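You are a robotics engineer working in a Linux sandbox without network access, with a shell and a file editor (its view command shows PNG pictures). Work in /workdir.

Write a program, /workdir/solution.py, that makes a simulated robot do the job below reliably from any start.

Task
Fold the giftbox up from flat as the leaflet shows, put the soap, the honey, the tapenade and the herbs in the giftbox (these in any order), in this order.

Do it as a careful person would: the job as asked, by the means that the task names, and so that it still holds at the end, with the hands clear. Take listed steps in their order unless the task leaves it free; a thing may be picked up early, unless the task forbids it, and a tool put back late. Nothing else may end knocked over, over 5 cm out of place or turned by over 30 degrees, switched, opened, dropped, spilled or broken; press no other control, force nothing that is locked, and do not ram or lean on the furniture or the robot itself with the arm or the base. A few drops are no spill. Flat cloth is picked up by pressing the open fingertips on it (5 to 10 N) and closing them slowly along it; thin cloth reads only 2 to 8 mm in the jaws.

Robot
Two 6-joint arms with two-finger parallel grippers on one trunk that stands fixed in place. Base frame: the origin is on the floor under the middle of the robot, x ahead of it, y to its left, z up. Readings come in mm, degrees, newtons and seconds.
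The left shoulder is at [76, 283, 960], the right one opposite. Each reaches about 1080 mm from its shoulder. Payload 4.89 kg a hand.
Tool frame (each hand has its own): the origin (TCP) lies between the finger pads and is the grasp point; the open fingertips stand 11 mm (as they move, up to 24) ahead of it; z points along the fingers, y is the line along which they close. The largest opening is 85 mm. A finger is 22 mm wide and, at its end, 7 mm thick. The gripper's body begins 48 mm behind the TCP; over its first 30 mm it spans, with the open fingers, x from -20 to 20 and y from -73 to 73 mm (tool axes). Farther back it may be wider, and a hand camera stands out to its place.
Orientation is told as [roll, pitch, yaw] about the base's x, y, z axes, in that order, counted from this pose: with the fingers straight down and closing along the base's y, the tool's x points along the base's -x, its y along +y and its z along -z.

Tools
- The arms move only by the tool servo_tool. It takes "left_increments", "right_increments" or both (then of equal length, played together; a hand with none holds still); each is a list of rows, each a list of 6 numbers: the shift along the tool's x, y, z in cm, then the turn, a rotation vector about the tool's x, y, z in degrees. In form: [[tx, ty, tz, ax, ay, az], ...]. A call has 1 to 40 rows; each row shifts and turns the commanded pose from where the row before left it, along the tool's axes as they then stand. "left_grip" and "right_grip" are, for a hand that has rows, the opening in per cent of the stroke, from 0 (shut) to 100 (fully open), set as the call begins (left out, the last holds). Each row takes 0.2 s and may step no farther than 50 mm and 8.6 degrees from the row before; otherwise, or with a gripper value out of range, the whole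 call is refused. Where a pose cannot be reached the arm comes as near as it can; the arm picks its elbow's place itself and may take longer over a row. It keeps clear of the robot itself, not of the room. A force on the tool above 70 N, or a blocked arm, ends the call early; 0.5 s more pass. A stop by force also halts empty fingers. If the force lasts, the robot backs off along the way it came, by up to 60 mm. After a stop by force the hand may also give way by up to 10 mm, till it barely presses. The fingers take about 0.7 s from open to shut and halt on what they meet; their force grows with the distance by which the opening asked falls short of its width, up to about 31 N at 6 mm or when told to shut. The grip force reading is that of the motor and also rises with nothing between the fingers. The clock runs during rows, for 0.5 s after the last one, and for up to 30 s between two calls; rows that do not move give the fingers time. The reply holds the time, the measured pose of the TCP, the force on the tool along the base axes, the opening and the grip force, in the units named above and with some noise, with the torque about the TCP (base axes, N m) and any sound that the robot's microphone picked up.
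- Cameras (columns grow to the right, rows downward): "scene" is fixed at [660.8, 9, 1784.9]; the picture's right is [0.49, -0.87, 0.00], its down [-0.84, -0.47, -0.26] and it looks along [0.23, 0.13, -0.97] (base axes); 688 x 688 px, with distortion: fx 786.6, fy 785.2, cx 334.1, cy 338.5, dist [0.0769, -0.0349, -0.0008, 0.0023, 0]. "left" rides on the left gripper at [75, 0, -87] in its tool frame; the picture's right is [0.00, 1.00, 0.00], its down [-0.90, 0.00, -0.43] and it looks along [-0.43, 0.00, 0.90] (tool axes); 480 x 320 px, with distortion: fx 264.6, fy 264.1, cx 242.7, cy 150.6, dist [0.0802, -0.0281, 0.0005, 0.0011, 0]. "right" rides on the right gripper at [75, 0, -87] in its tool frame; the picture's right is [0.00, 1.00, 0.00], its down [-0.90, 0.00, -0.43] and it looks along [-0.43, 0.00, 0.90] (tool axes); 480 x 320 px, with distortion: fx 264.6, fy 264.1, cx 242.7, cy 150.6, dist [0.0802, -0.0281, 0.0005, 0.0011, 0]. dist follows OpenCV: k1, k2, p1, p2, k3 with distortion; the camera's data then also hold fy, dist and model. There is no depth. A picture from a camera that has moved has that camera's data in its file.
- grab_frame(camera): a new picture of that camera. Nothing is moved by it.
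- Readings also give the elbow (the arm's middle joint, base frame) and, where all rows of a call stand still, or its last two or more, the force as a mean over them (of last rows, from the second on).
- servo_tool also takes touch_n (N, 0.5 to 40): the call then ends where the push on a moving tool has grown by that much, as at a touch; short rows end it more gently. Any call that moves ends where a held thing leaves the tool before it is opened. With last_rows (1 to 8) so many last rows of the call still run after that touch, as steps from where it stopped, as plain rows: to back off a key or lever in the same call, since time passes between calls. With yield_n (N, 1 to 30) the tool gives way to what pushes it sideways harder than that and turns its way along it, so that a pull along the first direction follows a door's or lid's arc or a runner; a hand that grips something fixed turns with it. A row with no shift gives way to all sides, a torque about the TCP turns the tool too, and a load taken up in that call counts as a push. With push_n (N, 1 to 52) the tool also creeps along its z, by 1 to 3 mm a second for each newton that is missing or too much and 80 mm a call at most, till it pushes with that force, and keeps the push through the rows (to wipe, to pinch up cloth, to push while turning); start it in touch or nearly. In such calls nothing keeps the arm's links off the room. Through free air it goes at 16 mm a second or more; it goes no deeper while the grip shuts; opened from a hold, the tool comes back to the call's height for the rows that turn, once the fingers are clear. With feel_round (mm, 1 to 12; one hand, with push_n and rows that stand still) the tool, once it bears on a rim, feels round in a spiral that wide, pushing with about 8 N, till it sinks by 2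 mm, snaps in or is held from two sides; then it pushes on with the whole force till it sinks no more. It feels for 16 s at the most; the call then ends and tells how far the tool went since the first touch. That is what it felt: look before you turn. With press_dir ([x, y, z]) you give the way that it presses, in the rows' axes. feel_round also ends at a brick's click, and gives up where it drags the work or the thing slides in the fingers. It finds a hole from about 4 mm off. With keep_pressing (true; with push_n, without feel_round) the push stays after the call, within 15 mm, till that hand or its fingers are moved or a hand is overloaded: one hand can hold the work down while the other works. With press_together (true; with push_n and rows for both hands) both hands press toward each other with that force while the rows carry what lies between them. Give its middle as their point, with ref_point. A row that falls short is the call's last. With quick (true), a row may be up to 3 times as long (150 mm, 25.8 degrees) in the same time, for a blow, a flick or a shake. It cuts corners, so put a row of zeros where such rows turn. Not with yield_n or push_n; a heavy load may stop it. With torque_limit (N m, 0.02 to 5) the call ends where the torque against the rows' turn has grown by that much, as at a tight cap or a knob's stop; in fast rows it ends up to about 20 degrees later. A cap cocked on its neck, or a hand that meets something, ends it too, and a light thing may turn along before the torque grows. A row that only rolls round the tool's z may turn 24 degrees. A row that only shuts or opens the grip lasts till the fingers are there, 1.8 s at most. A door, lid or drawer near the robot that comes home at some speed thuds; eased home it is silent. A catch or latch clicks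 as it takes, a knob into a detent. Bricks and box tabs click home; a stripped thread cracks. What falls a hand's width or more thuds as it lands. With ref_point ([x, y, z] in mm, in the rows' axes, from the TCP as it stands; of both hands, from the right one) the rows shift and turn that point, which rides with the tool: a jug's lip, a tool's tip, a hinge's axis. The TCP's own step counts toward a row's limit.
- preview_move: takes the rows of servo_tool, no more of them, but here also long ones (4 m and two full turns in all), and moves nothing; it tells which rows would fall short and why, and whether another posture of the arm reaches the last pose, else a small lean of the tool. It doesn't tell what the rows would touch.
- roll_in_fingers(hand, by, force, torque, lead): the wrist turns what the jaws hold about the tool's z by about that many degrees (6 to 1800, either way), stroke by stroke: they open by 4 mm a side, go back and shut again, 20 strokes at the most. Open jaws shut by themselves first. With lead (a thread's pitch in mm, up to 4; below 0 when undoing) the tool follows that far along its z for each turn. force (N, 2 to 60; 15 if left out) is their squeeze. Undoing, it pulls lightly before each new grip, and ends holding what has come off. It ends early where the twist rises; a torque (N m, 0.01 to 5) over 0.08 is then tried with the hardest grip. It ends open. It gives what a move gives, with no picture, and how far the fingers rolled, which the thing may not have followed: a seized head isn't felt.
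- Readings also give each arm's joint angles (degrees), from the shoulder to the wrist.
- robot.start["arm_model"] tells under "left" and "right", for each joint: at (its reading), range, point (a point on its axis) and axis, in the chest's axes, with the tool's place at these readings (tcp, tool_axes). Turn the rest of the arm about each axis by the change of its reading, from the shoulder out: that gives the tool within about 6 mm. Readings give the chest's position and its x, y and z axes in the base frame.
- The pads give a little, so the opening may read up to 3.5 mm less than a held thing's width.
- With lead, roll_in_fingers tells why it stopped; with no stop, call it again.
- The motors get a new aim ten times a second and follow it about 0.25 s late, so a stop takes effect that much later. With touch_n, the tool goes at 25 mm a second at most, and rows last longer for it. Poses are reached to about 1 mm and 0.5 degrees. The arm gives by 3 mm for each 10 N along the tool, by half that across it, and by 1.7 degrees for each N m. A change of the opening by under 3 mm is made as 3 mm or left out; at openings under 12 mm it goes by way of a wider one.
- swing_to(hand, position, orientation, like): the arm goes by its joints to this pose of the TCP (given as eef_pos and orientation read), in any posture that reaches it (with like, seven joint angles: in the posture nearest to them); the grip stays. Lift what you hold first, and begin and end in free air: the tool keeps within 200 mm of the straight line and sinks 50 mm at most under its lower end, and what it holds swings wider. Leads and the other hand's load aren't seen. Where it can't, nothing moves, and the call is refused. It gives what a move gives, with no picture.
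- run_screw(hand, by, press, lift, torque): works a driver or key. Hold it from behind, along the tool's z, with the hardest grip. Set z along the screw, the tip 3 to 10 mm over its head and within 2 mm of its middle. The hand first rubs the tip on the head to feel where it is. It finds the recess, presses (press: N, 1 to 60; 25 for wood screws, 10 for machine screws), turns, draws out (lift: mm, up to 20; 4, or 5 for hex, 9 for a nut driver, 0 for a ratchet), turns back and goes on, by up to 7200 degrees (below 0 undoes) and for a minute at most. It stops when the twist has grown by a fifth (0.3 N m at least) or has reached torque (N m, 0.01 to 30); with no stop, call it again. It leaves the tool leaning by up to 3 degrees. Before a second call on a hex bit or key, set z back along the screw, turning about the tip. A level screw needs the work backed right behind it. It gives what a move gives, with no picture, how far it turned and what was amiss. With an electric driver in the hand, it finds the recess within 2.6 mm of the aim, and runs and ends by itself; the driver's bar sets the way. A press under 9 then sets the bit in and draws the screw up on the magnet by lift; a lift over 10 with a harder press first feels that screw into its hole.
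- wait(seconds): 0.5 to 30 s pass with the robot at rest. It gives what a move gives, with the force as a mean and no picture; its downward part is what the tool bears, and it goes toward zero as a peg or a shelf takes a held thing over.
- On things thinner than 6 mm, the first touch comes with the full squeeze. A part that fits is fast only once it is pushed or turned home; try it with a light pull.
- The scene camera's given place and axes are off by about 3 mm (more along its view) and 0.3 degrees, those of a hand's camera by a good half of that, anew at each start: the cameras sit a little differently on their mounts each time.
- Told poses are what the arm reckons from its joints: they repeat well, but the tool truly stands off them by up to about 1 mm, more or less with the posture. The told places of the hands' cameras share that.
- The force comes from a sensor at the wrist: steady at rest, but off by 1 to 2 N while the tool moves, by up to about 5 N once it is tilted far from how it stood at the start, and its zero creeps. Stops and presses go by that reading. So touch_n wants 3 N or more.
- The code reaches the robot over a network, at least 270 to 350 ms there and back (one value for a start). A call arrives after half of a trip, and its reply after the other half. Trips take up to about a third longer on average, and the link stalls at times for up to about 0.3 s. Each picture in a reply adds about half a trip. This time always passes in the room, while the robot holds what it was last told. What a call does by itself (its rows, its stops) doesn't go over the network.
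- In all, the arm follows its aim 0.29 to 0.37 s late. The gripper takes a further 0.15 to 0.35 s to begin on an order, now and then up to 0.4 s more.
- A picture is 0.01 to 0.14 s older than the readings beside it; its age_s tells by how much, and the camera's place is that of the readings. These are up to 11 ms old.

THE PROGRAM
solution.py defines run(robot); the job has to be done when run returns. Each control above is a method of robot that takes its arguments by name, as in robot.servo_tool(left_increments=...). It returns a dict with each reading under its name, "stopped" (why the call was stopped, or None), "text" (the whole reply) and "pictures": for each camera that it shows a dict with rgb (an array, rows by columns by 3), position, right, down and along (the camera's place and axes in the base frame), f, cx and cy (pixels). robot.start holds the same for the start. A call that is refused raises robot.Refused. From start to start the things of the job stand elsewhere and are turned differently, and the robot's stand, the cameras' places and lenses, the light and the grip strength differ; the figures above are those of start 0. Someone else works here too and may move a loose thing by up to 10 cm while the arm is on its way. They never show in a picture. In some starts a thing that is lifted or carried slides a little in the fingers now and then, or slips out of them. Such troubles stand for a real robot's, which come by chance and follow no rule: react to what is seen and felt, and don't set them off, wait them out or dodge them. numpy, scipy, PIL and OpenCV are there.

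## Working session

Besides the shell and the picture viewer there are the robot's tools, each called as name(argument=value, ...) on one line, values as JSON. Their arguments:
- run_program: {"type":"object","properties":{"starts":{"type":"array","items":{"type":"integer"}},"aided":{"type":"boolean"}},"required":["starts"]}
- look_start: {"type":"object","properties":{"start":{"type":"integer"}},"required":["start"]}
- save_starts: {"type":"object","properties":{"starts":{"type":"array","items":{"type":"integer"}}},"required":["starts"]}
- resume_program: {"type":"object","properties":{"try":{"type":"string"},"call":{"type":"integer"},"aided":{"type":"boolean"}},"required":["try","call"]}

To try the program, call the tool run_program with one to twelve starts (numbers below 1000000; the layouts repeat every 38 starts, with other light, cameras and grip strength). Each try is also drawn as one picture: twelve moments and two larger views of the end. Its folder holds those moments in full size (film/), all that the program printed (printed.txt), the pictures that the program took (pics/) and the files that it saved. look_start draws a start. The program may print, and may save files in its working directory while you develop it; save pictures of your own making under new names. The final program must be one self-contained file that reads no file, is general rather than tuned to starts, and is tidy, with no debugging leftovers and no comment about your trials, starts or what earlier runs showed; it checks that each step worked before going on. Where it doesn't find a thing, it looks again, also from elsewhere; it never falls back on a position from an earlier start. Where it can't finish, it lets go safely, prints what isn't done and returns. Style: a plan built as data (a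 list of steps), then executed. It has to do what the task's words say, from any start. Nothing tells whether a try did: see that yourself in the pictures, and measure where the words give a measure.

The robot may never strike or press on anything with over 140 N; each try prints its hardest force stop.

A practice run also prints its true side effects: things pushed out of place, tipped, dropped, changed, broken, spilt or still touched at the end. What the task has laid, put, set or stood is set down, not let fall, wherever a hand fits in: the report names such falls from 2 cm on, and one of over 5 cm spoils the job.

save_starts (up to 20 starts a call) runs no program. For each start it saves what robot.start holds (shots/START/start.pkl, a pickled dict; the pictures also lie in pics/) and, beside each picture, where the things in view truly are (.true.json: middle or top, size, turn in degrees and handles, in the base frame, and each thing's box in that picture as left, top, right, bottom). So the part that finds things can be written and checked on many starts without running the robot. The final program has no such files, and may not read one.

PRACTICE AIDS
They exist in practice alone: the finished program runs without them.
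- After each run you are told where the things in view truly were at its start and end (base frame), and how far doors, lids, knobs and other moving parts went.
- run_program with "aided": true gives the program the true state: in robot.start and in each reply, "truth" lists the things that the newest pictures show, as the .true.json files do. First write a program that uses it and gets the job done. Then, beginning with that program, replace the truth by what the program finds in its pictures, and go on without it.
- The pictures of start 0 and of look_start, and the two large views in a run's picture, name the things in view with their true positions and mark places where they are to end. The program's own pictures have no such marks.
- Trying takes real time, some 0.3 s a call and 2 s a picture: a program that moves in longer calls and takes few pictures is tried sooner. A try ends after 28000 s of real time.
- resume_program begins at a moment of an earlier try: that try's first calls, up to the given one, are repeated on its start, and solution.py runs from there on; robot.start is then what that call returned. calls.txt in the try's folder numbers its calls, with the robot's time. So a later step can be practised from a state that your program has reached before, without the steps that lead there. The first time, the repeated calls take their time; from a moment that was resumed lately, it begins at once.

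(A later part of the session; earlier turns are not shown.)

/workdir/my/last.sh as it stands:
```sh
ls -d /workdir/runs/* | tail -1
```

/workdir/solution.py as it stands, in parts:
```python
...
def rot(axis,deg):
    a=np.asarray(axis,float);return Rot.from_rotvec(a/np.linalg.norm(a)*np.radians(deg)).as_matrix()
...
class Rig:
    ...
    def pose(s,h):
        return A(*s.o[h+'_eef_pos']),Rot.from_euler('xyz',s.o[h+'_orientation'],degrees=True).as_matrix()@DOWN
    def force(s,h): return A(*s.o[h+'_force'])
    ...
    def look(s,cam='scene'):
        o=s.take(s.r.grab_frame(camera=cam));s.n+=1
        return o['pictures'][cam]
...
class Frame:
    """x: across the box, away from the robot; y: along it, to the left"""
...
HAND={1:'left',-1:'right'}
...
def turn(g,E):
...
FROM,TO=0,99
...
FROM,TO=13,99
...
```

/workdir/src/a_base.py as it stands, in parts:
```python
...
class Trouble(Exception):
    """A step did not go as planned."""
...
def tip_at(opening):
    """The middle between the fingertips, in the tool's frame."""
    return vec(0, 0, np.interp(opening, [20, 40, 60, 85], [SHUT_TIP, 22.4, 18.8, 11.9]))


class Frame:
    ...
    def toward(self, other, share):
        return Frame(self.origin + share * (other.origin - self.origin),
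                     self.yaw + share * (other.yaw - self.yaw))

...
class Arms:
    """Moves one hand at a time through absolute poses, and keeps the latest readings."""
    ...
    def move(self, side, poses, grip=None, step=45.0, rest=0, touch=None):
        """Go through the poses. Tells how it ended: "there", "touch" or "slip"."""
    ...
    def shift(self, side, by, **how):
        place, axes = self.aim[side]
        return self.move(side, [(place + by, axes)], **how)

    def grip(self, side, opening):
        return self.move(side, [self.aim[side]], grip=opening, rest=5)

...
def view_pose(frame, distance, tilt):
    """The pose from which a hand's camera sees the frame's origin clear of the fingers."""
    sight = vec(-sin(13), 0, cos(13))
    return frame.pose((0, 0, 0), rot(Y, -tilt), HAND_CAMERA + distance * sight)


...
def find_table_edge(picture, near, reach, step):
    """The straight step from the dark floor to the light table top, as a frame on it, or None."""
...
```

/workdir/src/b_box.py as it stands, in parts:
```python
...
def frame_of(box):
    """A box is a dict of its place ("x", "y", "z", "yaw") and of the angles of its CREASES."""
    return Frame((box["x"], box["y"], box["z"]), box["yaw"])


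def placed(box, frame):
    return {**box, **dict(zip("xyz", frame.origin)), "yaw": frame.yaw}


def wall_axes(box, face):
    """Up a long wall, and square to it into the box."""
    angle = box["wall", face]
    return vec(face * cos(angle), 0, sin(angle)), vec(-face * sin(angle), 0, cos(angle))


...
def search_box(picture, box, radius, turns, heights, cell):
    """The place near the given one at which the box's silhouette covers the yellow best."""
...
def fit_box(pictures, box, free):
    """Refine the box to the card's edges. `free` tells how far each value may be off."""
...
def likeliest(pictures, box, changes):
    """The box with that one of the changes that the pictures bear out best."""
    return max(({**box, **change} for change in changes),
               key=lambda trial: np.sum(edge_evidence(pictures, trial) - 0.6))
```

```bash
cd /workdir/src && cat > d_fold.py <<'E'
# ---------------------------------------------------------------- the job's state and common moves

WORK_INSET = 34.0                    # the box's middle lies this far behind the table's edge
WORK_Y = 50.0
PRESS = vec(-0.15, 0, -1)            # aimed this way, the springy arm pushes straight down
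LOOSE = {"x": 8.0, "y": 8.0, "yaw": 3.0}


class Job:
    """The robot and what it knows so far."""

    def __init__(self, robot):
        self.arms = Arms(robot)
        self.box = None
        self.home = None             # where the flat blank lay
        self.bench = None            # where it is folded
        self.packed = {}

    @property
    def frame(self):
        return frame_of(self.box)


def expect(condition, complaint):
    if not condition:
        raise Trouble(complaint)


def park(job, *sides):
    """Take the hands up and out to their own sides, one after the other."""
    for side in sides:
        place, axes = job.arms.aim[side]
        rest = vec(580, side * 340, 1000)
        if np.linalg.norm(place - rest) > 10:
            job.arms.move(side, [(vec(*place[:2], max(place[2], 910)), axes), (rest, FINGERS_DOWN)])


def view(job, side, frame, distance, tilt):
    job.arms.move(side, [view_pose(frame, distance, tilt)], grip=WIDE_OPEN, rest=1)
    return job.arms.look(HAND[side])


def survey(job, side, *options):
    """Look at the box and update it. Each option lists the states that some creases may be in."""
    for _ in range(3):
        frame = Frame(job.frame.origin, 0)
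        lean = max(0.0, (frame.origin[0] - 690) / 6)
        pictures = [view(job, side, frame, 370, lean + tilt) for tilt in (-6, 16)]
        box = job.box
        if edge_evidence(pictures, box).mean() < 0.7:
            box = search_box(pictures[0], box, 120, np.arange(-36, 37, 2), [box["z"]], 3)
        box = fit_box(pictures, box, LOOSE)
        for changes in options:
            box = likeliest(pictures, box, [{}, *changes])
        sprung = {name: 3.0 for name in CREASES if name[0] in ("wall", "outer") and 10 < box[name] != 90}
        box = fit_box(pictures, box, {**LOOSE, **sprung, **({} if job.bench else {"z": 8.0})})
        seen = edge_evidence(pictures, box).mean() > 0.7
        if not seen:
            park(job, side)
            box = search_box(job.arms.look("scene"), job.box, 200, np.arange(-60, 61, 3), [box["z"]], 3)
        job.box = box
        if seen and np.linalg.norm(job.frame.origin - frame.origin) < 30:
            return
    raise Trouble("the giftbox is not to be seen")


def press(job, side, depth, push):
    """Feel down by up to `depth`, then press on by `push`."""
    expect(job.arms.shift(side, -depth * Z, step=2, touch=4) == "touch", "the finger met nothing")
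    job.arms.shift(side, push * PRESS, rest=2)


def feel_to(job, side, *poses):
    expect(job.arms.move(side, poses, step=5, touch=6) == "there", "something is in the way")


def pin(job, side, spot, lean, tip):
    """Press the base on the table with one hand, and see with the other that it lies as thought."""
    frame, spot = job.frame, vec(*spot, 0)
    park(job, -side)
    job.arms.move(side, [frame.pose(spot + height * Z, lean, tip) for height in (130, 60)], grip=0)
    feel_to(job, side, frame.pose(spot + 7 * Z, lean, tip))
    press(job, side, 12, 9)
    picture = view(job, -side, Frame(frame.point((0, -side * 140, 0)), frame.yaw), 330, 0)
    box = fit_box([picture], job.box, LOOSE)
    expect(edge_evidence([picture], box).mean() > 0.45, "the giftbox has moved")


def pin_for_end(job, end):
    pin(job, -end, (0, -end * 30), rot(X, end * 35) @ rot(Z, -end * 90), (-11, 0, SHUT_TIP))


def against(frame, point, normal, lean, gap=CARD / 2):
    """The shut fingertips touch the plane through the point, from the side of its normal."""
    corners = vec(*[(x, y, 0) for x in (-11, 11) for y in (-7, 7)]) @ (lean @ FINGERS_DOWN).T
    return frame.pose(point + (gap + (corners @ normal).max()) * normal, lean)


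def off_by(frame, goal):
    """How far the box's ends lie from where they should."""
    return np.linalg.norm((frame.origin - goal.origin)[:2]) + 160 * abs(sin(frame.yaw - goal.yaw))


def slide(job, goal, tolerance):
    """Drag the box over the table with two fingertips on its base."""
    for _ in range(4):
        start = job.frame
        if off_by(start, goal) < tolerance:
            return
        side = LEFT if start.origin[1] + goal.origin[1] > 0 else RIGHT
        tip = tip_at(60)
        park(job, -side)
        job.arms.move(side, [start.pose(height * Z, tip=tip) for height in (130, 60)], grip=60)
        feel_to(job, side, start.pose(9 * Z, tip=tip))
        press(job, side, 16, 4)
        job.box["z"] = job.arms.pose(side)[0][2] - tip[2] - CARD
        start = Frame((*start.origin[:2], job.arms.aim[side][0][2] - tip[2]), start.yaw)
        end = Frame((*goal.origin[:2], start.origin[2]), goal.yaw)
        job.arms.move(side, [start.toward(end, share).pose(0 * Z, tip=tip)
                             for share in np.linspace(0.1, 1.06, 10)], step=10, rest=2)
        job.arms.shift(side, 120 * Z)
        job.box = {**placed(job.box, goal), "z": job.box["z"]}
        survey(job, side)
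    expect(off_by(job.frame, goal) < 1.5 * tolerance, "the giftbox does not slide to its place")


# ---------------------------------------------------------------- folding

FLAT, RAISED, SPRUNG, LOCKED = (0, 0, 0), (43, 1, 1), (52, 58, 40), (90, 86, 94)


def end_state(end, angles):
    return {(part, end): angle for part, angle in zip(("outer", "top", "inner"), angles)}


def end_states(end):
    states = ([(outer, 0, 0) for outer in range(0, 61, 4)] + [LOCKED]
              + [(outer, top, inner) for outer in (48, 54) for top in range(10, 71, 10) for inner in (5, 45)])
    return [end_state(end, angles) for angles in states]


def find_blank(job):
    park(job, RIGHT, LEFT)
    scene = job.arms.look("scene")
    box = placed(dict.fromkeys(CREASES, 0.0), Frame((780, 0, 760), 0))
    box = search_box(scene, box, 400, np.arange(-90, 90, 6), np.arange(680, 841, 40), 6)
    box = search_box(scene, box, 20, np.arange(-6, 7, 2), box["z"] + np.arange(-30, 31, 10), 3)
    job.box = fit_box([scene], box, {"x": 20, "y": 20, "z": 20, "yaw": 5})
    side = LEFT if box["y"] > -WORK_Y else RIGHT
    survey(job, side)
    edge = find_table_edge(scene, Frame((job.box["x"] - 170, WORK_Y, job.box["z"]), 0), 150, 2)
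    expect(edge, "the table's edge is not to be seen")
    edge = find_table_edge(view(job, side, edge, 300, -14), edge, 25, 0.7)
    expect(edge, "the table's edge is not to be seen")
    job.home, job.bench = job.frame, Frame(edge.point(WORK_INSET * X), edge.yaw)


def slide_to_edge(job):
    slide(job, job.bench, 9)


def fold_near_wall(job):
    """Scoop the overhanging long wall up and bend it well over, so that it springs back upright."""
    slide(job, job.bench, 16)
    pin(job, LEFT, (20, 20), rot(X, -40), (0, 7, SHUT_TIP))
    frame, lean, tip = job.frame, rot(Y, -35) @ rot(Z, 90), (0, -7, SHUT_TIP)

    def at(angle):
        up = vec(-cos(angle), 0, sin(angle))
        if angle < 55:
            return frame.pose(vec(8 - HALF_WIDTH, 0, -11.5) + WALL_HEIGHT * up, lean, tip)
        return against(frame, vec(-HALF_WIDTH, 0, CARD / 2) + 29 * up, vec(-sin(angle), 0, -cos(angle)), lean)

    job.arms.move(RIGHT, [frame.pose(spot, lean, tip) for spot in ((-130, 0, 80), (-120, 0, -22))], grip=0)
    job.arms.move(RIGHT, [frame.pose((-97, 0, -22), lean, tip), *map(at, np.linspace(0, 147, 13))],
                  step=15, rest=3)
    job.arms.move(RIGHT, [*map(at, np.linspace(147, 55, 6)), frame.pose((-110, 0, 40), lean, tip)], step=20)
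    job.arms.shift(RIGHT, 100 * Z)
    job.box["wall", NEAR] = 76.0
    park(job, LEFT)
    survey(job, RIGHT, [{("wall", NEAR): angle} for angle in range(0, 101, 5)])
    expect(job.box["wall", NEAR] > 65, "the long wall did not stay up")


def turn_round(job):
    """Take the standing wall in the fingers and spin the box on the table by half a turn."""
    start, lean = job.frame, rot(Z, 90)
    end = Frame((*job.bench.origin[:2], start.origin[2]), job.bench.yaw - 180)
    wall = vec(-HALF_WIDTH, 0, 15.5)
    job.arms.move(RIGHT, [start.pose(wall + vec(-4, 0, height), lean) for height in (110, 45)], grip=44)
    feel_to(job, RIGHT, start.pose(wall, lean))
    job.arms.grip(RIGHT, 0)
    expect(0.8 < job.arms.opening(RIGHT) < 5, "the fingers missed the wall")
    way = []
    for share in np.linspace(0, 1, 25):
        place, axes = start.toward(end, share).pose(wall, lean)
        way.append((place - 25 * sin(180 * share) * X, axes))   # keeps the flaps off the trays
    job.arms.move(RIGHT, way, rest=2)
    job.arms.grip(RIGHT, 44)
    job.arms.shift(RIGHT, 110 * Z)
    job.box = {**placed(job.box, Frame(end.origin, job.bench.yaw)),
               ("wall", FAR): job.box["wall", NEAR], ("wall", NEAR): 0.0}
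    survey(job, RIGHT)


def fold_ears(job, end):
    """Swing both ears of one end in, far enough that they spring back square."""
    pin_for_end(job, end)
    frame = job.frame

    def at(face, angle, gap=CARD / 2, lift=0.0):
        up, inward = wall_axes(job.box, face)
        point = (vec(face * HALF_WIDTH, end * EAR_CREASE, 0) + 22 * up
                 + 36 * (cos(angle) * end * Y + sin(angle) * inward))
        normal = (sin(angle) * end * Y - cos(angle) * inward) * (1, 1, 0)
        return against(frame, vec(*point[:2], 16 + lift), normal / np.linalg.norm(normal), UPRIGHT, gap)

    for face in (FAR, NEAR):
        if job.box["ear", face, end] < 70:
            job.arms.move(end, [at(face, 0, 16, 70), at(face, 0, 16)], grip=0)
            job.arms.move(end, [at(face, angle) for angle in np.linspace(0, 156, 13)], rest=2)
            job.arms.move(end, [*(at(face, angle) for angle in np.linspace(156, 70, 7)), at(face, 70, 3, 70)])
            job.box["ear", face, end] = 87.0
    park(job, end)
    job.arms.shift(-end, 130 * Z)
    survey(job, -end, *([{("ear", face, end): angle} for angle in (0, 10, 20)] for face in (FAR, NEAR)))
    expect(min(job.box["ear", face, end] for face in (FAR, NEAR)) > 70, "an ear still sticks out")


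def raise_end(job, end):
    """Lift the end flap by the side that overhangs the table, and crease it upright."""
    slide(job, job.bench, 10)
    pin_for_end(job, end)
    frame, lean, tip = job.frame, rot(Y, -62) @ rot(Z, -end * 90), (-11, end * 7, 12)

    def at(angle, out=0.0, lift=0.0):
        x = np.interp(angle, [20, 40], [-57, -51]) - out
        return frame.pose((x, end * (HALF_LENGTH + 70 * cos(angle) + 1), 70 * sin(angle) + lift), lean, tip)

    job.arms.move(end, [at(0, 40, 90), at(0, 25, -10)], grip=0)
    job.arms.move(end, [at(0, 0, -10)], step=5, touch=6)
    job.arms.move(end, [at(angle) for angle in np.linspace(0, 85, 10)], rest=2)
    job.arms.move(end, [*map(at, np.linspace(85, 30, 5)), at(30, 35), at(30, 35, 100)])
    job.box.update(end_state(end, RAISED))
    park(job, end)
    job.arms.shift(-end, 130 * Z)
    survey(job, -end, end_states(end))
    expect(job.box["outer", end] > 34, "the end wall did not come up")


def pin_by_ears(job, end):
    """Press one end's ears down on the base. That stands both long walls upright and holds the box."""
    frame, lean = job.frame, rot(Z, -end * 90)

    def at(y, z, opening):
        return frame.pose((0, end * y, z), lean, tip_at(opening))

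    park(job, -end)
    job.arms.move(end, [at(89, 130, 42), at(89, 46, 42)], grip=42, rest=1)
    for y, z, opening in ((89, 41, 34), (85, 35, 26), (78, 28, 22), (78, 20, 22)):
        job.arms.move(end, [at(y, z, opening)], grip=opening, step=2, rest=1)
    expect(job.arms.force(end)[2] > 8, "the fingers missed the ears")


def lock_end(job, end):
    """Roll the inner wall over the ears and squeeze it home, so that its tabs drop in the slots."""
    if job.box["outer", -end] == LOCKED[0]:
        pin_for_end(job, end)
    else:
        pin_by_ears(job, -end)
    frame, arms = job.frame, job.arms

    def go(opening, *spots, step=5):
        """Lead the pad of the inner finger through (y, z) spots; the outer one backs the wall."""
        poses = [frame.pose((0, end * (y + opening / 2), z), tip=tip_at(opening)) for y, z in spots]
        if arms.move(end, poses, grip=opening, step=step, rest=2) == "slip":
            arms.move(end, poses[-1:], grip=opening, step=step, rest=2)

    if job.box["top", end] + job.box["inner", end] < 45:
        go(32, (185, 130), (182, 46), step=45)
        go(32, *((99 + 92 * cos(angle), 92 * sin(angle) - 12) for angle in range(40, 91, 10)), step=10)
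        go(32, *((98 + 33 * cos(angle), 45.6 + 33 * sin(angle)) for angle in range(105, 181, 15)))
    else:
        go(32, (104, 130), (104, 60), step=45)
        go(32, (98, 52), (82, 49), (66, 42))
    go(28, (65, 34), step=4)
    go(21, (72, 25), (74, 13), step=4)
    go(18, (76, 6), step=3)
    for height in (7, 9, 5):
        go(12, (81, 6), step=3)
        go(0, (88.6, height), step=3)
        if arms.opening(end) < 8.5:
            break
    arms.grip(end, 80)
    job.box.update(end_state(end, LOCKED))
    park(job, end)
    arms.shift(-end, 130 * Z)
    survey(job, -end, end_states(end))
    expect(job.box["outer", end] == LOCKED[0], "the end wall sprang open again")


def slide_back(job):
    """Put the box well on the table again, square to its edge."""
    slide(job, Frame(job.bench.point(55 * X), job.bench.yaw), 20)


E
cat > f_plan.py <<'E'
# ---------------------------------------------------------------- the plan

@dataclass(frozen=True)
class Step:
    name: str
    action: object
    arguments: tuple = ()


PLAN = [
    Step("find the flat giftbox and the table's edge", find_blank),
    Step("slide the giftbox to the edge", slide_to_edge),
    Step("fold the first long wall up", fold_near_wall),
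    Step("turn the giftbox round", turn_round),
    Step("fold the second long wall up", fold_near_wall),
    Step("fold the left ears in", fold_ears, (LEFT,)),
    Step("fold the right ears in", fold_ears, (RIGHT,)),
    Step("raise the right end wall", raise_end, (RIGHT,)),
    Step("raise the left end wall", raise_end, (LEFT,)),
    Step("roll the left end wall over and lock it", lock_end, (LEFT,)),
    Step("roll the right end wall over and lock it", lock_end, (RIGHT,)),
    Step("slide the giftbox back from the edge", slide_back),
]
E
cat > dev.py <<'E'

# ---- dev wrapper
import builtins,pickle,traceback
np.set_printoptions(precision=1,suppress=True,linewidth=200)
def print(*a):
    with open('log.txt','a') as f: builtins.print(*a,file=f)
class Spy:
    def __init__(s,r): s.r=r;s.start=r.start;s.Refused=r.Refused;s.n=N0;s.T={};s.fresh=set();s.t=0;s.take(r.start)
    def take(s,o):
        t=o.get('truth') or []
        if isinstance(t,dict): t=t.get('things',t)
        for x in t: s.T[x['name']]=x;s.fresh.add(x['name'])
        return o
    def grab_frame(s,**k): s.n+=1;return s.take(s.r.grab_frame(**k))
    def __getattr__(s,n):
        def f(**k): s.n+=1;return getattr(s.r,n)(**k)
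        return f
    def servo_tool(s,**k):
        s.n+=1;o=s.r.servo_tool(**k);h='left' if 'left_increments' in k else 'right';g='left' if h=='right' else 'right';s.t=o['t']
        extra=[l for l in o['text'].splitlines() if not l.startswith(('t:','left_','right_','chest','left joints','right joints','stopped in row'))]
        st=(o['stopped'] or '');st='touch' if "row's line" in st else st.replace('; the commanded pose is now the measured one','')
        print(' .%d'%s.n,h[0],vec(*o[h+'_eef_pos']),'F',vec(*o[h+'_force']),'w',o[h+'_grip_width'],'oF',o[g+'_force'][2],st)
        if extra: print('  TEXT',s.n,extra)
        return s.take(o)
def short(n): return ''.join(w[0] for w in n.split()[1:]).upper()
def report(job,tag,box=None):
    b=box or job.box;s=job.arms.robot;out=[tag,frame_of(b).origin,'%.1f'%b['yaw'],' '.join('%s%+d=%.0f'%(n[0][0],n[1],b[n]) for n in CREASES if b[n] and n[0] in('wall','outer'))]
    if 'giftbox' in s.T:
        g=s.T['giftbox'];out+=['ERR',frame_of(b).origin-g['centre']+Z,'%.1f'%(b['yaw']-(g['yaw']%180-90))]
        if not box: out+=[' '.join('%s=%.0f'%(short(n),t['now']) for n,t in sorted(s.T.items()) if abs(t.get('now',0))>3 and n in s.fresh)]
    s.fresh=set();print(*out)
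_ev=edge_evidence;LAST={}
def edge_evidence(p,b): LAST.update(e=_ev(p,b),b=b);return LAST['e']
_survey=survey
def survey(job,side,*a):
    try: _survey(job,side,*a)
    finally: report(job,'  SURVEY%s q%.2f'%(HAND[side][0],LAST['e'].mean()))
_pin=pin
def pin(job,*a):
    try: _pin(job,*a)
    finally: report(job,'  PIN q%.2f'%LAST['e'].mean(),LAST['b'])
def wrap(i,st):
    def act(job,*a):
        s=job.arms.robot;print('STEP',i,st.name,'call',s.n,'t',s.t)
        d={k:((v.origin.tolist(),float(v.yaw)) if isinstance(v,Frame) else v) for k,v in vars(job).items() if k!='arms'}
        pickle.dump((i,s.n,d),open('state%d.pkl'%s.n,'wb'))
        try: return st.action(job,*a)
        except Exception as e: print('  TROUBLE',repr(e) if isinstance(e,Trouble) else traceback.format_exc());raise
    return Step(st.name,act,st.arguments)
PLAN=[wrap(i,s) for i,s in enumerate(PLAN)][FROM:TO]
_Job=Job
def Job(robot):
    j=_Job(robot)
    for k,v in (pickle.loads(STATE)[2] if STATE else {}).items(): setattr(j,k,Frame(*v) if isinstance(v,tuple) else v)
    return j
if 'run' in globals(): _run=run
else:
    def _run(robot):
        j=Job(robot)
        for s in PLAN: s.action(j,*s.arguments)
def run(robot): _run(Spy(robot))
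E
cat > build.py <<'E'
import sys,glob,pickle
# build.py final | dev [try call [to]]
src=''.join(open(f).read() for f in sorted(glob.glob('/workdir/src/?_*.py')))
if sys.argv[1]=='dev':
    st,fr,n=None,0,0;to=int(sys.argv[4]) if len(sys.argv)>4 else 99
    if len(sys.argv)>3 and sys.argv[2]!='-':
        st=open('/workdir/runs/%s/state%s.pkl'%(sys.argv[2],sys.argv[3]),'rb').read();fr,n,_=pickle.loads(st)
    src+='\nFROM,TO,N0,STATE=%d,%d,%d,%r\n'%(fr,to,n,st)+open('/workdir/src/dev.py').read()
open('/workdir/solution.py','w').write(src)
E
python3 build.py dev
```

```text
(no output)
```

run_program(starts=[0], aided=true)

```text
start 0: the program crashed; ended at 357 s after 145 calls; force stops 0; side effects: gift left front ear is still touched; gift left back ear is still touched; picture: runs/023_start0/film.png
truly, at the start (base frame, mm): giftbox middle [806.0, 87.0, 766.0], turned -96.0 degrees; soap middle [1000.0, 225.0, 786.0], turned -74.0 degrees; giftbox inside top [810.0, 87.0, 767.0], turned -96.0 degrees; honey middle [997.0, 335.0, 796.0], turned -89.0 degrees; tapenade middle [986.0, -142.0, 796.0], turned -91.0 degrees; herbs middle [988.0, -32.0, 798.0], turned -91.0 degrees; giftbox left front ear middle [737.0, 210.0, 766.0], turned to 0.0 degrees (shut 90.0, open 0.0); giftbox left inner wall middle [823.0, 248.0, 766.0], turned to 0.0 degrees (shut 90.0, open 0.0); giftbox left wall top middle [820.0, 224.0, 766.0], turned to 0.0 degrees (shut 90.0, open 0.0); giftbox left outer wall middle [818.0, 200.0, 766.0], turned to 0.0 degrees (shut 90.0, open 0.0); giftbox right front ear middle [713.0, -18.0, 766.0], turned to 0.0 degrees (shut 90.0, open 0.0); giftbox front wall middle [723.0, 96.0, 766.0], turned to 0.0 degrees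 (shut 90.0, open 0.0); giftbox right inner wall middle [789.0, -73.0, 766.0], turned to 0.0 degrees (shut 90.0, open 0.0); giftbox right wall top middle [792.0, -49.0, 766.0], turned to 0.0 degrees (shut 90.0, open 0.0); giftbox left back ear middle [899.0, 193.0, 766.0], turned to 0.0 degrees (shut 90.0, open 0.0); giftbox right outer wall middle [794.0, -25.0, 766.0], turned to 0.0 degrees (shut 90.0, open 0.0)
truly, at the end (base frame, mm): giftbox middle [672.0, 51.0, 766.0], turned 89.0 degrees; soap middle [1000.0, 225.0, 786.0], turned -74.0 degrees; giftbox inside top [668.0, 51.0, 767.0], turned 89.0 degrees; honey middle [997.0, 335.0, 796.0], turned -89.0 degrees; tapenade middle [986.0, -142.0, 796.0], turned -91.0 degrees; herbs middle [988.0, -32.0, 798.0], turned -91.0 degrees; giftbox left outer wall middle [671.0, -57.0, 780.0], turned to 40.1 degrees (shut 90.0, open 0.0); giftbox left back ear middle [637.0, -34.0, 786.0], turned to 98.0 degrees (shut 90.0, open 0.0); giftbox left front ear middle [705.0, -38.0, 786.0], turned to 90.4 degrees (shut 90.0, open 0.0); giftbox left wall top middle [671.0, -76.0, 796.0], turned to 1.4 degrees (shut 90.0, open 0.0); giftbox left inner wall middle [670.0, -93.0, 812.0], turned to 1.4 degrees (shut 90.0, open 0.0); giftbox front wall middle [732.0, 50.0, 788.0], turned to 91.8 degrees (shut 90.0, open 0.0); giftbox back wall middle [611.0, 51.0, 788.0], turned to 91.7 degrees (shut 90.0, open 0.0); giftbox right front ear middle [706.0, 139.0, 786.0], turned to 88.5 degrees (shut 90.0, open 0.0); giftbox right back ear middle [639.0, 140.0, 786.0], turned to 88.5 degrees (shut 90.0, open 0.0); giftbox right outer wall middle [673.0, 159.0, 779.0], turned to 37.4 degrees (shut 90.0, open 0.0)
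truly, parts that move: giftbox left front ear turns from 90 (shut) to 0 (open) degrees: 0 at the start, -2 to 152.4 on the way, 90.4 at the end; giftbox left inner wall turns from 90 (shut) to 0 (open) degrees: 0 at the start, 0 to 3.3 on the way, 1.4 at the end; giftbox left wall top turns from 90 (shut) to 0 (open) degrees: 0 at the start, 0 to 4.3 on the way, 1.4 at the end; giftbox left outer wall turns from 90 (shut) to 0 (open) degrees: 0 at the start, 0 to 82.7 on the way, 40.1 at the end; giftbox right front ear turns from 90 (shut) to 0 (open) degrees: 0 at the start, -2 to 152.5 on the way, 88.5 at the end; giftbox front wall turns from 90 (shut) to 0 (open) degrees: 0 at the start, 0 to 138.3 on the way, 91.8 at the end; giftbox right inner wall turns from 90 (shut) to 0 (open) degrees: 0 at the start, 0 to 4 on the way, 1.4 at the end; giftbox right wall top turns from 90 (shut) to 0 (open) degrees: 0 at the start, 0 to 4.8 on the way, 1.4 at the end
Traceback (most recent call last):
  File "solution.py", line 779, in run
    def run(robot): _run(Spy(robot))
                    ~~~~^^^^^^^^^^^^
  File "solution.py", line 778, in _run
    for s in PLAN: s.action(j,*s.arguments)
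                   ~~~~~~~~^^^^^^^^^^^^^^^^
  File "solution.py", line 765, in act
    try: return st.action(job,*a)
                ~~~~~~~~~^^^^^^^^
  File "solution.py", line 657, in lock_end
    pin_by_ears(job, -end)
    ~~~~~~~~~~~^^^^^^^^^^^
  File "solution.py", line 649, in pin_by_ears
    expect(job.arms.force(end)[2] > 8, "the fingers missed the ears")
    ~~~~~~^^^^^^^^^^^^^^^^^^^^^^^^^^^^^^^^^^^^^^^^^^^^^^^^^^^^^^^^^^^
  File "solution.py", line 413, in expect
    raise Trouble(complaint)
<run_path>.Trouble: the fingers missed the ears
```

```bash
cd /workdir && grep -v '^ \.' $(my/last.sh)/log.txt | sed 's/  */ /g'
```

```text
STEP 0 find the flat giftbox and the table's edge call 0 t 0
 SURVEYl q1.00 [805. 86.5 762.9] -5.8 ERR [-1. -0.5 -2.1] 0.2 
STEP 1 slide the giftbox to the edge call 9 t 14.9
 SURVEYl q1.00 [680. 57.9 765.4] -0.3 ERR [-3. -0.1 0.4] 0.7 
 SURVEYl q1.00 [678.3 53.7 765.6] -0.5 ERR [-2.7 0.7 0.6] 0.5 
STEP 2 fold the first long wall up call 29 t 59.0
 PIN q0.96 [678.1 52.4 765.6] -0.9 ERR [-2.9 -0.6 0.6] 0.1
 SURVEYr q0.99 [677.3 52.8 765.6] -0.9 w-1=73 ERR [-2.7 -0.2 0.6] 0.1 FW=74
STEP 3 turn the giftbox round call 44 t 95.6
 SURVEYr q0.99 [673.9 48.2 765.6] -0.9 w+1=74 ERR [-3.1 0.2 0.6] 0.1 FW=74
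STEP 4 fold the second long wall up call 54 t 123.1
 PIN q0.99 [674.5 48. 765.6] -1.0 w+1=74 ERR [-2.5 0. 0.6] -0.0
 SURVEYr q0.99 [672.8 48.5 765.6] -0.9 w-1=76 w+1=74 ERR [-3.2 -0.5 0.6] 0.1 BW=74 FW=74
STEP 5 fold the left ears in call 70 t 162.5
 PIN q0.90 [673.5 47.7 765.6] -0.9 w-1=76 w+1=74 ERR [-2.5 -1.3 0.6] 0.1
 SURVEYr q0.98 [673.5 48.7 765.6] -1.0 w-1=70 w+1=71 ERR [-2.5 0.7 0.6] 0.0 BW=68 FW=70 RBE=86 RFE=81
STEP 6 fold the right ears in call 88 t 205.6
 PIN q0.93 [674.1 48.7 765.6] -1.3 w-1=70 w+1=71 ERR [-1.9 0.7 0.6] -0.3
 SURVEYl q0.98 [673.4 49.4 765.6] -0.6 w-1=70 w+1=71 ERR [-1.6 0.4 0.6] 0.4 BW=68 FW=70 LBE=88 LFE=81 RBE=86 RFE=81
STEP 7 raise the right end wall call 107 t 255.5
 PIN q0.91 [673.5 50.3 765.6] -1.2 w-1=70 w+1=71 ERR [-2.5 1.3 0.6] -0.2
 SURVEYl q0.98 [673.3 50.3 765.6] -0.6 w-1=70 w+1=72 o-1=40 ERR [-1.7 0.3 0.6] 0.4 BW=68 FW=70 LBE=88 LFE=81 LOW=40 RBE=86 RFE=81
STEP 8 raise the left end wall call 123 t 297.6
 PIN q0.90 [673.7 47.9 765.6] -0.7 w-1=70 w+1=72 o-1=40 ERR [-1.3 -2.1 0.6] 0.3
 SURVEYr q0.93 [672.2 50.1 765.6] -1.0 w-1=70 w+1=71 o+1=41 o-1=39 ERR [-2.8 0.1 0.6] -0.0 BW=68 FW=70 LBE=88 LFE=81 LOW=40 RBE=86 RFE=81 ROW=40
STEP 9 roll the left end wall over and lock it call 140 t 341.0
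 TROUBLE Trouble('the fingers missed the ears')
```

```bash
cd /workdir/src && python3 - <<'E'
s=open('d_fold.py').read()
s=s.replace("""    job.arms.move(end, [at(89, 130, 42), at(89, 46, 42)], grip=42, rest=1)
    for y, z, opening in ((89, 41, 34), (85, 35, 26), (78, 28, 22), (78, 20, 22)):
        job.arms.move(end, [at(y, z, opening)], grip=opening, step=2, rest=1)
    expect(job.arms.force(end)[2] > 8, "the fingers missed the ears")
""","""    job.arms.move(end, [at(91, 130, 52), at(91, 50, 52)], grip=52, rest=1)
    for y, z, opening in ((91, 44, 44), (88, 39, 35), (79, 33, 26)):
        job.arms.move(end, [at(y, z, opening)], grip=opening, step=2, rest=1)
    press(job, end, 18, 6)
""").replace("147","150")
open('d_fold.py','w').write(s)
E
python3 build.py dev
cat > /workdir/my/l.sh <<'E'
# l.sh N [regex]: condensed logs of the last N runs
for d in $(ls -d /workdir/runs/* | tail -${1:-1}); do echo "== $(basename $d)"; grep -v '^ \.' $d/log.txt | grep -E "${2:-.}" | sed 's/  */ /g;s/\[ /[/g;s/ \]/]/g;s/^\(STEP [0-9]*\) .* call/\1 call/'; done
E
chmod +x /workdir/my/l.sh
```

```text
(no output)
```

run_program(starts=[1,11,29], aided=true)

```text
start 1: the program crashed; ended at 98 s after 49 calls; force stops 0; side effects: none; picture: runs/024_start1/film.png
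truly, at the start (base frame, mm): giftbox middle [786.0, 229.0, 766.0], turned 122.0 degrees; soap middle [993.0, 262.0, 786.0], turned -77.0 degrees; giftbox inside top [783.0, 227.0, 767.0], turned 122.0 degrees; honey middle [996.0, 372.0, 796.0], turned -92.0 degrees; tapenade middle [986.0, -92.0, 796.0], turned -91.0 degrees; herbs middle [988.0, 18.0, 798.0], turned -91.0 degrees; giftbox right inner wall middle [700.0, 366.0, 766.0], turned to 0.0 degrees (shut 90.0, open 0.0); giftbox right wall top middle [713.0, 345.0, 766.0], turned to 0.0 degrees (shut 90.0, open 0.0); giftbox right outer wall middle [726.0, 325.0, 766.0], turned to 0.0 degrees (shut 90.0, open 0.0); giftbox right back ear middle [656.0, 283.0, 766.0], turned to 0.0 degrees (shut 90.0, open 0.0); giftbox right front ear middle [794.0, 370.0, 766.0], turned to 0.0 degrees (shut 90.0, open 0.0); giftbox back wall middle [716.0, 185.0, 766.0], turned to -0.0 degrees (shut 90.0, open 0.0); giftbox left back ear middle [778.0, 89.0, 766.0], turned to 0.0 degrees (shut 90.0, open 0.0); giftbox front wall middle [856.0, 273.0, 766.0], turned to 0.0 degrees (shut 90.0, open 0.0); giftbox left wall top middle [859.0, 113.0, 766.0], turned to 0.0 degrees (shut 90.0, open 0.0); giftbox left inner wall middle [872.0, 93.0, 766.0], turned to 0.0 degrees (shut 90.0, open 0.0)
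truly, at the end (base frame, mm): giftbox middle [681.0, 50.0, 766.0], turned 94.0 degrees; soap middle [993.0, 262.0, 786.0], turned -77.0 degrees; giftbox inside top [677.0, 50.0, 767.0], turned 94.0 degrees; honey middle [996.0, 372.0, 796.0], turned -92.0 degrees; tapenade middle [986.0, -92.0, 796.0], turned -91.0 degrees; herbs middle [988.0, 18.0, 798.0], turned -91.0 degrees; giftbox back wall middle [598.0, 44.0, 766.0], turned to 0.1 degrees (shut 90.0, open 0.0); giftbox right back ear middle [591.0, 159.0, 766.0], turned to 0.0 degrees (shut 90.0, open 0.0); giftbox left back ear middle [607.0, -70.0, 766.0], turned to 0.0 degrees (shut 90.0, open 0.0); giftbox right outer wall middle [673.0, 163.0, 766.0], turned to 0.1 degrees (shut 90.0, open 0.0); giftbox left outer wall middle [688.0, -63.0, 766.0], turned to 0.0 degrees (shut 90.0, open 0.0); giftbox right wall top middle [671.0, 187.0, 766.0], turned to -0.0 degrees (shut 90.0, open 0.0); giftbox left wall top middle [690.0, -87.0, 766.0], turned to -0.0 degrees (shut 90.0, open 0.0); giftbox front wall middle [763.0, 55.0, 766.0], turned to 0.2 degrees (shut 90.0, open 0.0); giftbox right inner wall middle [670.0, 211.0, 766.0], turned to -0.0 degrees (shut 90.0, open 0.0); giftbox left inner wall middle [691.0, -111.0, 766.0], turned to -0.0 degrees (shut 90.0, open 0.0)
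truly, parts that move: giftbox right inner wall turns from 90 (shut) to 0 (open) degrees: 0 at the start, 0 to 0 on the way, -0 at the end; giftbox right wall top turns from 90 (shut) to 0 (open) degrees: 0 at the start, 0 to 0 on the way, -0 at the end; giftbox right outer wall turns from 90 (shut) to 0 (open) degrees: 0 at the start, 0 to 0.1 on the way, 0.1 at the end; giftbox right back ear turns from 90 (shut) to 0 (open) degrees: 0 at the start, 0 to 0 on the way, 0 at the end; giftbox right front ear turns from 90 (shut) to 0 (open) degrees: 0 at the start, 0 to 0 on the way, 0 at the end; giftbox back wall turns from 90 (shut) to 0 (open) degrees: -0 at the start, -0 to 0.1 on the way, 0.1 at the end; giftbox left back ear turns from 90 (shut) to 0 (open) degrees: 0 at the start, 0 to 0 on the way, 0 at the end; giftbox front wall turns from 90 (shut) to 0 (open) degrees: 0 at the start, 0 to 0.2 on the way, 0.2 at the end
Traceback (most recent call last):
  File "solution.py", line 779, in run
    def run(robot): _run(Spy(robot))
                    ~~~~^^^^^^^^^^^^
  File "solution.py", line 778, in _run
    for s in PLAN: s.action(j,*s.arguments)
                   ~~~~~~~~^^^^^^^^^^^^^^^^
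  File "solution.py", line 765, in act
    try: return st.action(job,*a)
                ~~~~~~~~~^^^^^^^^
  File "solution.py", line 546, in slide_to_edge
    slide(job, job.bench, 9)
    ~~~~~^^^^^^^^^^^^^^^^^^^
  File "solution.py", line 511, in slide
    expect(off_by(job.frame, goal) < 1.5 * tolerance, "the giftbox does not slide to its place")
    ~~~~~~^^^^^^^^^^^^^^^^^^^^^^^^^^^^^^^^^^^^^^^^^^^^^^^^^^^^^^^^^^^^^^^^^^^^^^^^^^^^^^^^^^^^^^
  File "solution.py", line 413, in expect
    raise Trouble(complaint)
<run_path>.Trouble: the giftbox does not slide to its place

start 11: the program crashed; ended at 354 s after 150 calls; force stops 0; side effects: none; picture: runs/024_start11/film.png
truly, at the start (base frame, mm): giftbox middle [697.0, 65.0, 766.0], turned -105.0 degrees; soap middle [921.0, 167.0, 786.0], turned -74.0 degrees; giftbox inside top [701.0, 64.0, 767.0], turned -105.0 degrees; honey middle [919.0, 277.0, 796.0], turned -89.0 degrees; tapenade middle [918.0, -192.0, 796.0], turned -97.0 degrees; herbs middle [932.0, -83.0, 798.0], turned -97.0 degrees; giftbox right inner wall middle [656.0, -91.0, 766.0], turned to 0.0 degrees (shut 90.0, open 0.0); giftbox right wall top middle [662.0, -68.0, 766.0], turned to 0.0 degrees (shut 90.0, open 0.0); giftbox right back ear middle [747.0, -67.0, 766.0], turned to 0.0 degrees (shut 90.0, open 0.0); giftbox left front ear middle [647.0, 197.0, 766.0], turned to 0.0 degrees (shut 90.0, open 0.0); giftbox right outer wall middle [668.0, -44.0, 766.0], turned to 0.0 degrees (shut 90.0, open 0.0); gift tray middle [925.0, -133.0, 771.0], turned -97.0 degrees; giftbox left inner wall middle [737.0, 221.0, 766.0], turned to 0.0 degrees (shut 90.0, open 0.0); giftbox left wall top middle [731.0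, 198.0, 766.0], turned to 0.0 degrees (shut 90.0, open 0.0); giftbox left outer wall middle [725.0, 174.0, 766.0], turned to 0.0 degrees (shut 90.0, open 0.0); giftbox right front ear middle [589.0, -26.0, 766.0], turned to 0.0 degrees (shut 90.0, open 0.0)
truly, at the end (base frame, mm): giftbox middle [630.0, 45.0, 766.0], turned 89.0 degrees; soap middle [921.0, 167.0, 786.0], turned -74.0 degrees; giftbox inside top [626.0, 45.0, 767.0], turned 89.0 degrees; honey middle [919.0, 277.0, 796.0], turned -89.0 degrees; tapenade middle [918.0, -192.0, 796.0], turned -97.0 degrees; herbs middle [932.0, -83.0, 798.0], turned -97.0 degrees; giftbox back wall middle [564.0, 46.0, 788.0], turned to 76.9 degrees (shut 90.0, open 0.0); giftbox right inner wall middle [633.0, 197.0, 801.0], turned to 1.2 degrees (shut 90.0, open 0.0); giftbox left back ear middle [589.0, -45.0, 792.0], turned to 83.6 degrees (shut 90.0, open 0.0); giftbox right back ear middle [592.0, 138.0, 792.0], turned to 83.2 degrees (shut 90.0, open 0.0); giftbox left inner wall middle [628.0, -97.0, 814.0], turned to 1.4 degrees (shut 90.0, open 0.0); giftbox left wall top middle [628.0, -80.0, 797.0], turned to 1.4 degrees (shut 90.0, open 0.0); giftbox right wall top middle [632.0, 177.0, 788.0], turned to 1.1 degrees (shut 90.0, open 0.0); giftbox left front ear middle [669.0, -47.0, 792.0], turned to 83.6 degrees (shut 90.0, open 0.0); giftbox left outer wall middle [628.0, -62.0, 781.0], turned to 41.6 degrees (shut 90.0, open 0.0); giftbox right front ear middle [672.0, 135.0, 792.0], turned to 85.4 degrees (shut 90.0, open 0.0)
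truly, parts that move: giftbox right inner wall turns from 90 (shut) to 0 (open) degrees: 0 at the start, 0 to 4.6 on the way, 1.2 at the end; giftbox right wall top turns from 90 (shut) to 0 (open) degrees: 0 at the start, 0 to 5.5 on the way, 1.1 at the end; giftbox right back ear turns from 90 (shut) to 0 (open) degrees: 0 at the start, -13.1 to 156 on the way, 83.2 at the end; giftbox left front ear turns from 90 (shut) to 0 (open) degrees: 0 at the start, -13.7 to 157.4 on the way, 83.6 at the end; giftbox right outer wall turns from 90 (shut) to 0 (open) degrees: 0 at the start, 0 to 79.3 on the way, 28.7 at the end; giftbox left inner wall turns from 90 (shut) to 0 (open) degrees: 0 at the start, 0 to 2.3 on the way, 1.4 at the end; giftbox left wall top turns from 90 (shut) to 0 (open) degrees: 0 at the start, 0 to 3.2 on the way, 1.4 at the end; giftbox left outer wall turns from 90 (shut) to 0 (open) degrees: 0 at the start, 0 to 85.3 on the way, 41.6 at the end
Traceback (most recent call last):
  File "solution.py", line 779, in run
    def run(robot): _run(Spy(robot))
                    ~~~~^^^^^^^^^^^^
  File "solution.py", line 778, in _run
    for s in PLAN: s.action(j,*s.arguments)
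                   ~~~~~~~~^^^^^^^^^^^^^^^^
  File "solution.py", line 765, in act
    try: return st.action(job,*a)
                ~~~~~~~~~^^^^^^^^
  File "solution.py", line 686, in lock_end
    expect(job.box["outer", end] == LOCKED[0], "the end wall sprang open again")
    ~~~~~~^^^^^^^^^^^^^^^^^^^^^^^^^^^^^^^^^^^^^^^^^^^^^^^^^^^^^^^^^^^^^^^^^^^^^^
  File "solution.py", line 413, in expect
    raise Trouble(complaint)
<run_path>.Trouble: the end wall sprang open again

start 29: the program crashed; ended at 11 s after 6 calls; force stops 0; side effects: none; picture: runs/024_start29/film.png
truly, at the start (base frame, mm): giftbox middle [804.0, 48.0, 766.0], turned 103.0 degrees; soap middle [992.0, 170.0, 786.0], turned -78.0 degrees; giftbox inside top [800.0, 48.0, 767.0], turned 103.0 degrees; honey middle [997.0, 280.0, 796.0], turned -93.0 degrees; tapenade middle [986.0, -192.0, 796.0], turned -91.0 degrees; herbs middle [988.0, -82.0, 798.0], turned -91.0 degrees; giftbox right inner wall middle [769.0, 206.0, 766.0], turned to 0.0 degrees (shut 90.0, open 0.0); giftbox right back ear middle [699.0, 142.0, 766.0], turned to 0.0 degrees (shut 90.0, open 0.0); giftbox right wall top middle [774.0, 182.0, 766.0], turned to 0.0 degrees (shut 90.0, open 0.0); giftbox right outer wall middle [779.0, 159.0, 766.0], turned to 0.0 degrees (shut 90.0, open 0.0); giftbox right front ear middle [858.0, 179.0, 766.0], turned to 0.0 degrees (shut 90.0, open 0.0); giftbox back wall middle [723.0, 30.0, 766.0], turned to -0.0 degrees (shut 90.0, open 0.0); giftbox left back ear middle [750.0, -82.0, 766.0], turned to 0.0 degrees (shut 90.0, open 0.0); giftbox front wall middle [885.0, 67.0, 766.0], turned to 0.0 degrees (shut 90.0, open 0.0); giftbox left inner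 wall middle [840.0, -109.0, 766.0], turned to 0.0 degrees (shut 90.0, open 0.0); giftbox left wall top middle [835.0, -85.0, 766.0], turned to 0.0 degrees (shut 90.0, open 0.0)
truly, at the end (base frame, mm): giftbox middle [804.0, 48.0, 766.0], turned 103.0 degrees; soap middle [992.0, 170.0, 786.0], turned -78.0 degrees; giftbox inside top [800.0, 48.0, 767.0], turned 103.0 degrees; honey middle [997.0, 280.0, 796.0], turned -93.0 degrees; tapenade middle [986.0, -192.0, 796.0], turned -91.0 degrees; herbs middle [988.0, -82.0, 798.0], turned -91.0 degrees; giftbox front wall middle [885.0, 67.0, 766.0], turned to 0.0 degrees (shut 90.0, open 0.0); giftbox left outer wall middle [829.0, -62.0, 766.0], turned to 0.0 degrees (shut 90.0, open 0.0); giftbox back wall middle [723.0, 30.0, 766.0], turned to -0.0 degrees (shut 90.0, open 0.0); giftbox left front ear middle [909.0, -45.0, 766.0], turned to 0.0 degrees (shut 90.0, open 0.0); giftbox left wall top middle [835.0, -85.0, 766.0], turned to 0.0 degrees (shut 90.0, open 0.0); giftbox left back ear middle [750.0, -82.0, 766.0], turned to 0.0 degrees (shut 90.0, open 0.0); giftbox left inner wall middle [840.0, -109.0, 766.0], turned to 0.0 degrees (shut 90.0, open 0.0); gift tray middle [987.0, -132.0, 771.0], turned -91.0 degrees; gift tray middle [994.0, 220.0, 771.0], turned -93.0 degrees; giftbox leaflet middle [1186.0, 54.0, 898.0], turned -94.0 degrees
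truly, parts that move: giftbox right inner wall turns from 90 (shut) to 0 (open) degrees: 0 at the start, 0 to 0 on the way, 0 at the end; giftbox right back ear turns from 90 (shut) to 0 (open) degrees: 0 at the start, 0 to 0 on the way, 0 at the end; giftbox right wall top turns from 90 (shut) to 0 (open) degrees: 0 at the start, 0 to 0 on the way, 0 at the end; giftbox right outer wall turns from 90 (shut) to 0 (open) degrees: 0 at the start, 0 to 0 on the way, 0 at the end; giftbox right front ear turns from 90 (shut) to 0 (open) degrees: 0 at the start, 0 to 0 on the way, 0 at the end; giftbox back wall turns from 90 (shut) to 0 (open) degrees: -0 at the start, -0 to -0 on the way, -0 at the end; giftbox left back ear turns from 90 (shut) to 0 (open) degrees: 0 at the start, 0 to 0 on the way, 0 at the end; giftbox front wall turns from 90 (shut) to 0 (open) degrees: 0 at the start, 0 to 0 on the way, 0 at the end
Traceback (most recent call last):
  File "solution.py", line 754, in survey
    try: _survey(job,side,*a)
         ~~~~~~~^^^^^^^^^^^^^
  File "solution.py", line 435, in survey
    pictures = [view(job, side, frame, 370, lean + tilt) for tilt in (-6, 16)]
                ~~~~^^^^^^^^^^^^^^^^^^^^^^^^^^^^^^^^^^^^
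  File "solution.py", line 426, in view
    job.arms.move(side, [view_pose(frame, distance, tilt)], grip=WIDE_OPEN, rest=1)
    ~~~~~~~~~~~~~^^^^^^^^^^^^^^^^^^^^^^^^^^^^^^^^^^^^^^^^^^^^^^^^^^^^^^^^^^^^^^^^^^
  File "solution.py", line 114, in move
    end = self._play(side, path[first:first + 41], grip, touch)
  File "solution.py", line 145, in _play
    raise Trouble(stop)
<run_path>.Trouble: stopped in row 4 (left hand): the arm was blocked (forearm on something outside); the commanded pose is now the measured one

During handling of the above exception, another exception occurred:

Traceback (most recent call last):
  File "solution.py", line 779, in run
    def run(robot): _run(Spy(robot))
                    ~~~~^^^^^^^^^^^^
  File "solution.py", line 778, in _run
    for s in PLAN: s.action(j,*s.arguments)
                   ~~~~~~~~^^^^^^^^^^^^^^^^
  File "solution.py", line 765, in act
    try: return st.action(job,*a)
                ~~~~~~~~~^^^^^^^^
  File "solution.py", line 537, in find_blank
    survey(job, side)
    ~~~~~~^^^^^^^^^^^
  File "solution.py", line 755, in survey
    finally: report(job,'  SURVEY%s q%.2f'%(HAND[side][0],LAST['e'].mean()))
                                                          ~~~~^^^^^
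KeyError: 'e'
```

```bash
cd /workdir; my/l.sh 3 'SURV|TROU|TEXT' | sed 's/ \[[0-9. ]*\] [-0-9.]* / /'
```

```text
== 024_start1
 SURVEYl q1.00 ERR [1.1 1.2 -0.7] 0.4 
 SURVEYl q1.00 ERR [-0.6 1.8 -0.1] 0.2 
 SURVEYl q1.00 ERR [-0.3 1.8 -0.1] -0.2 
 SURVEYl q1.00 ERR [-0.6 1.6 0.] 0.2 
 SURVEYl q1.00 ERR [-0.7 1.8 -0.1] 0.1 
 TROUBLE Trouble('the giftbox does not slide to its place')
== 024_start11
 SURVEYl q1.00 ERR [0.2 2.1 -0.] 0.8 
 SURVEYl q1.00 ERR [-0.5 1.8 -0.4] 0.7 
 SURVEYr q0.99 w-1=74 ERR [2.5 -2.9 -0.4] 0.5 FW=77
 SURVEYr q1.00 w+1=76 ERR [1.1 -3.4 -0.4] 0.2 FW=77
 SURVEYr q0.99 w-1=77 w+1=78 ERR [1.9 -2.6 -0.4] 0.1 BW=76 FW=77
 SURVEYr q0.95 w-1=69 w+1=78 ERR [5.6 -3.2 -0.4] 0.2 BW=73 FW=72 RBE=83 RFE=85
 SURVEYl q0.96 w-1=71 w+1=75 ERR [1.4 2.5 -0.4] 0.3 BW=72 FW=73 LBE=84 LFE=84 RBE=83 RFE=85
 SURVEYl q0.95 w-1=72 w+1=74 o-1=43 ERR [0.8 2.1 -0.4] 0.4 BW=72 FW=73 LBE=84 LFE=84 LOW=42 RBE=83 RFE=85
 SURVEYr q0.83 w-1=68 w+1=79 o+1=54 o-1=38 ERR [5.7 -1.3 -0.4] -0.3 BW=72 FW=73 LBE=83 LFE=84 LOW=42 RBE=83 RFE=85 ROW=39
 SURVEYr q0.91 w-1=78 w+1=78 o+1=30 o-1=41 ERR [2.6 -1.2 -0.4] -0.0 BW=77 FW=77 LBE=84 LFE=84 LOW=42 RBE=83 RFE=85 ROW=29
 TROUBLE Trouble('the end wall sprang open again')
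== 024_start29
 TEXT 6 ['the left forearm leant on something, up to 87 N', 'hardest press of base, trunk or arm so far: 80 N', 'stops so far: 1']
 TROUBLE Traceback (most recent call last):
 finally: report(job,' SURVEY%s q%.2f'%(HAND[side][0],LAST['e'].mean()))
```

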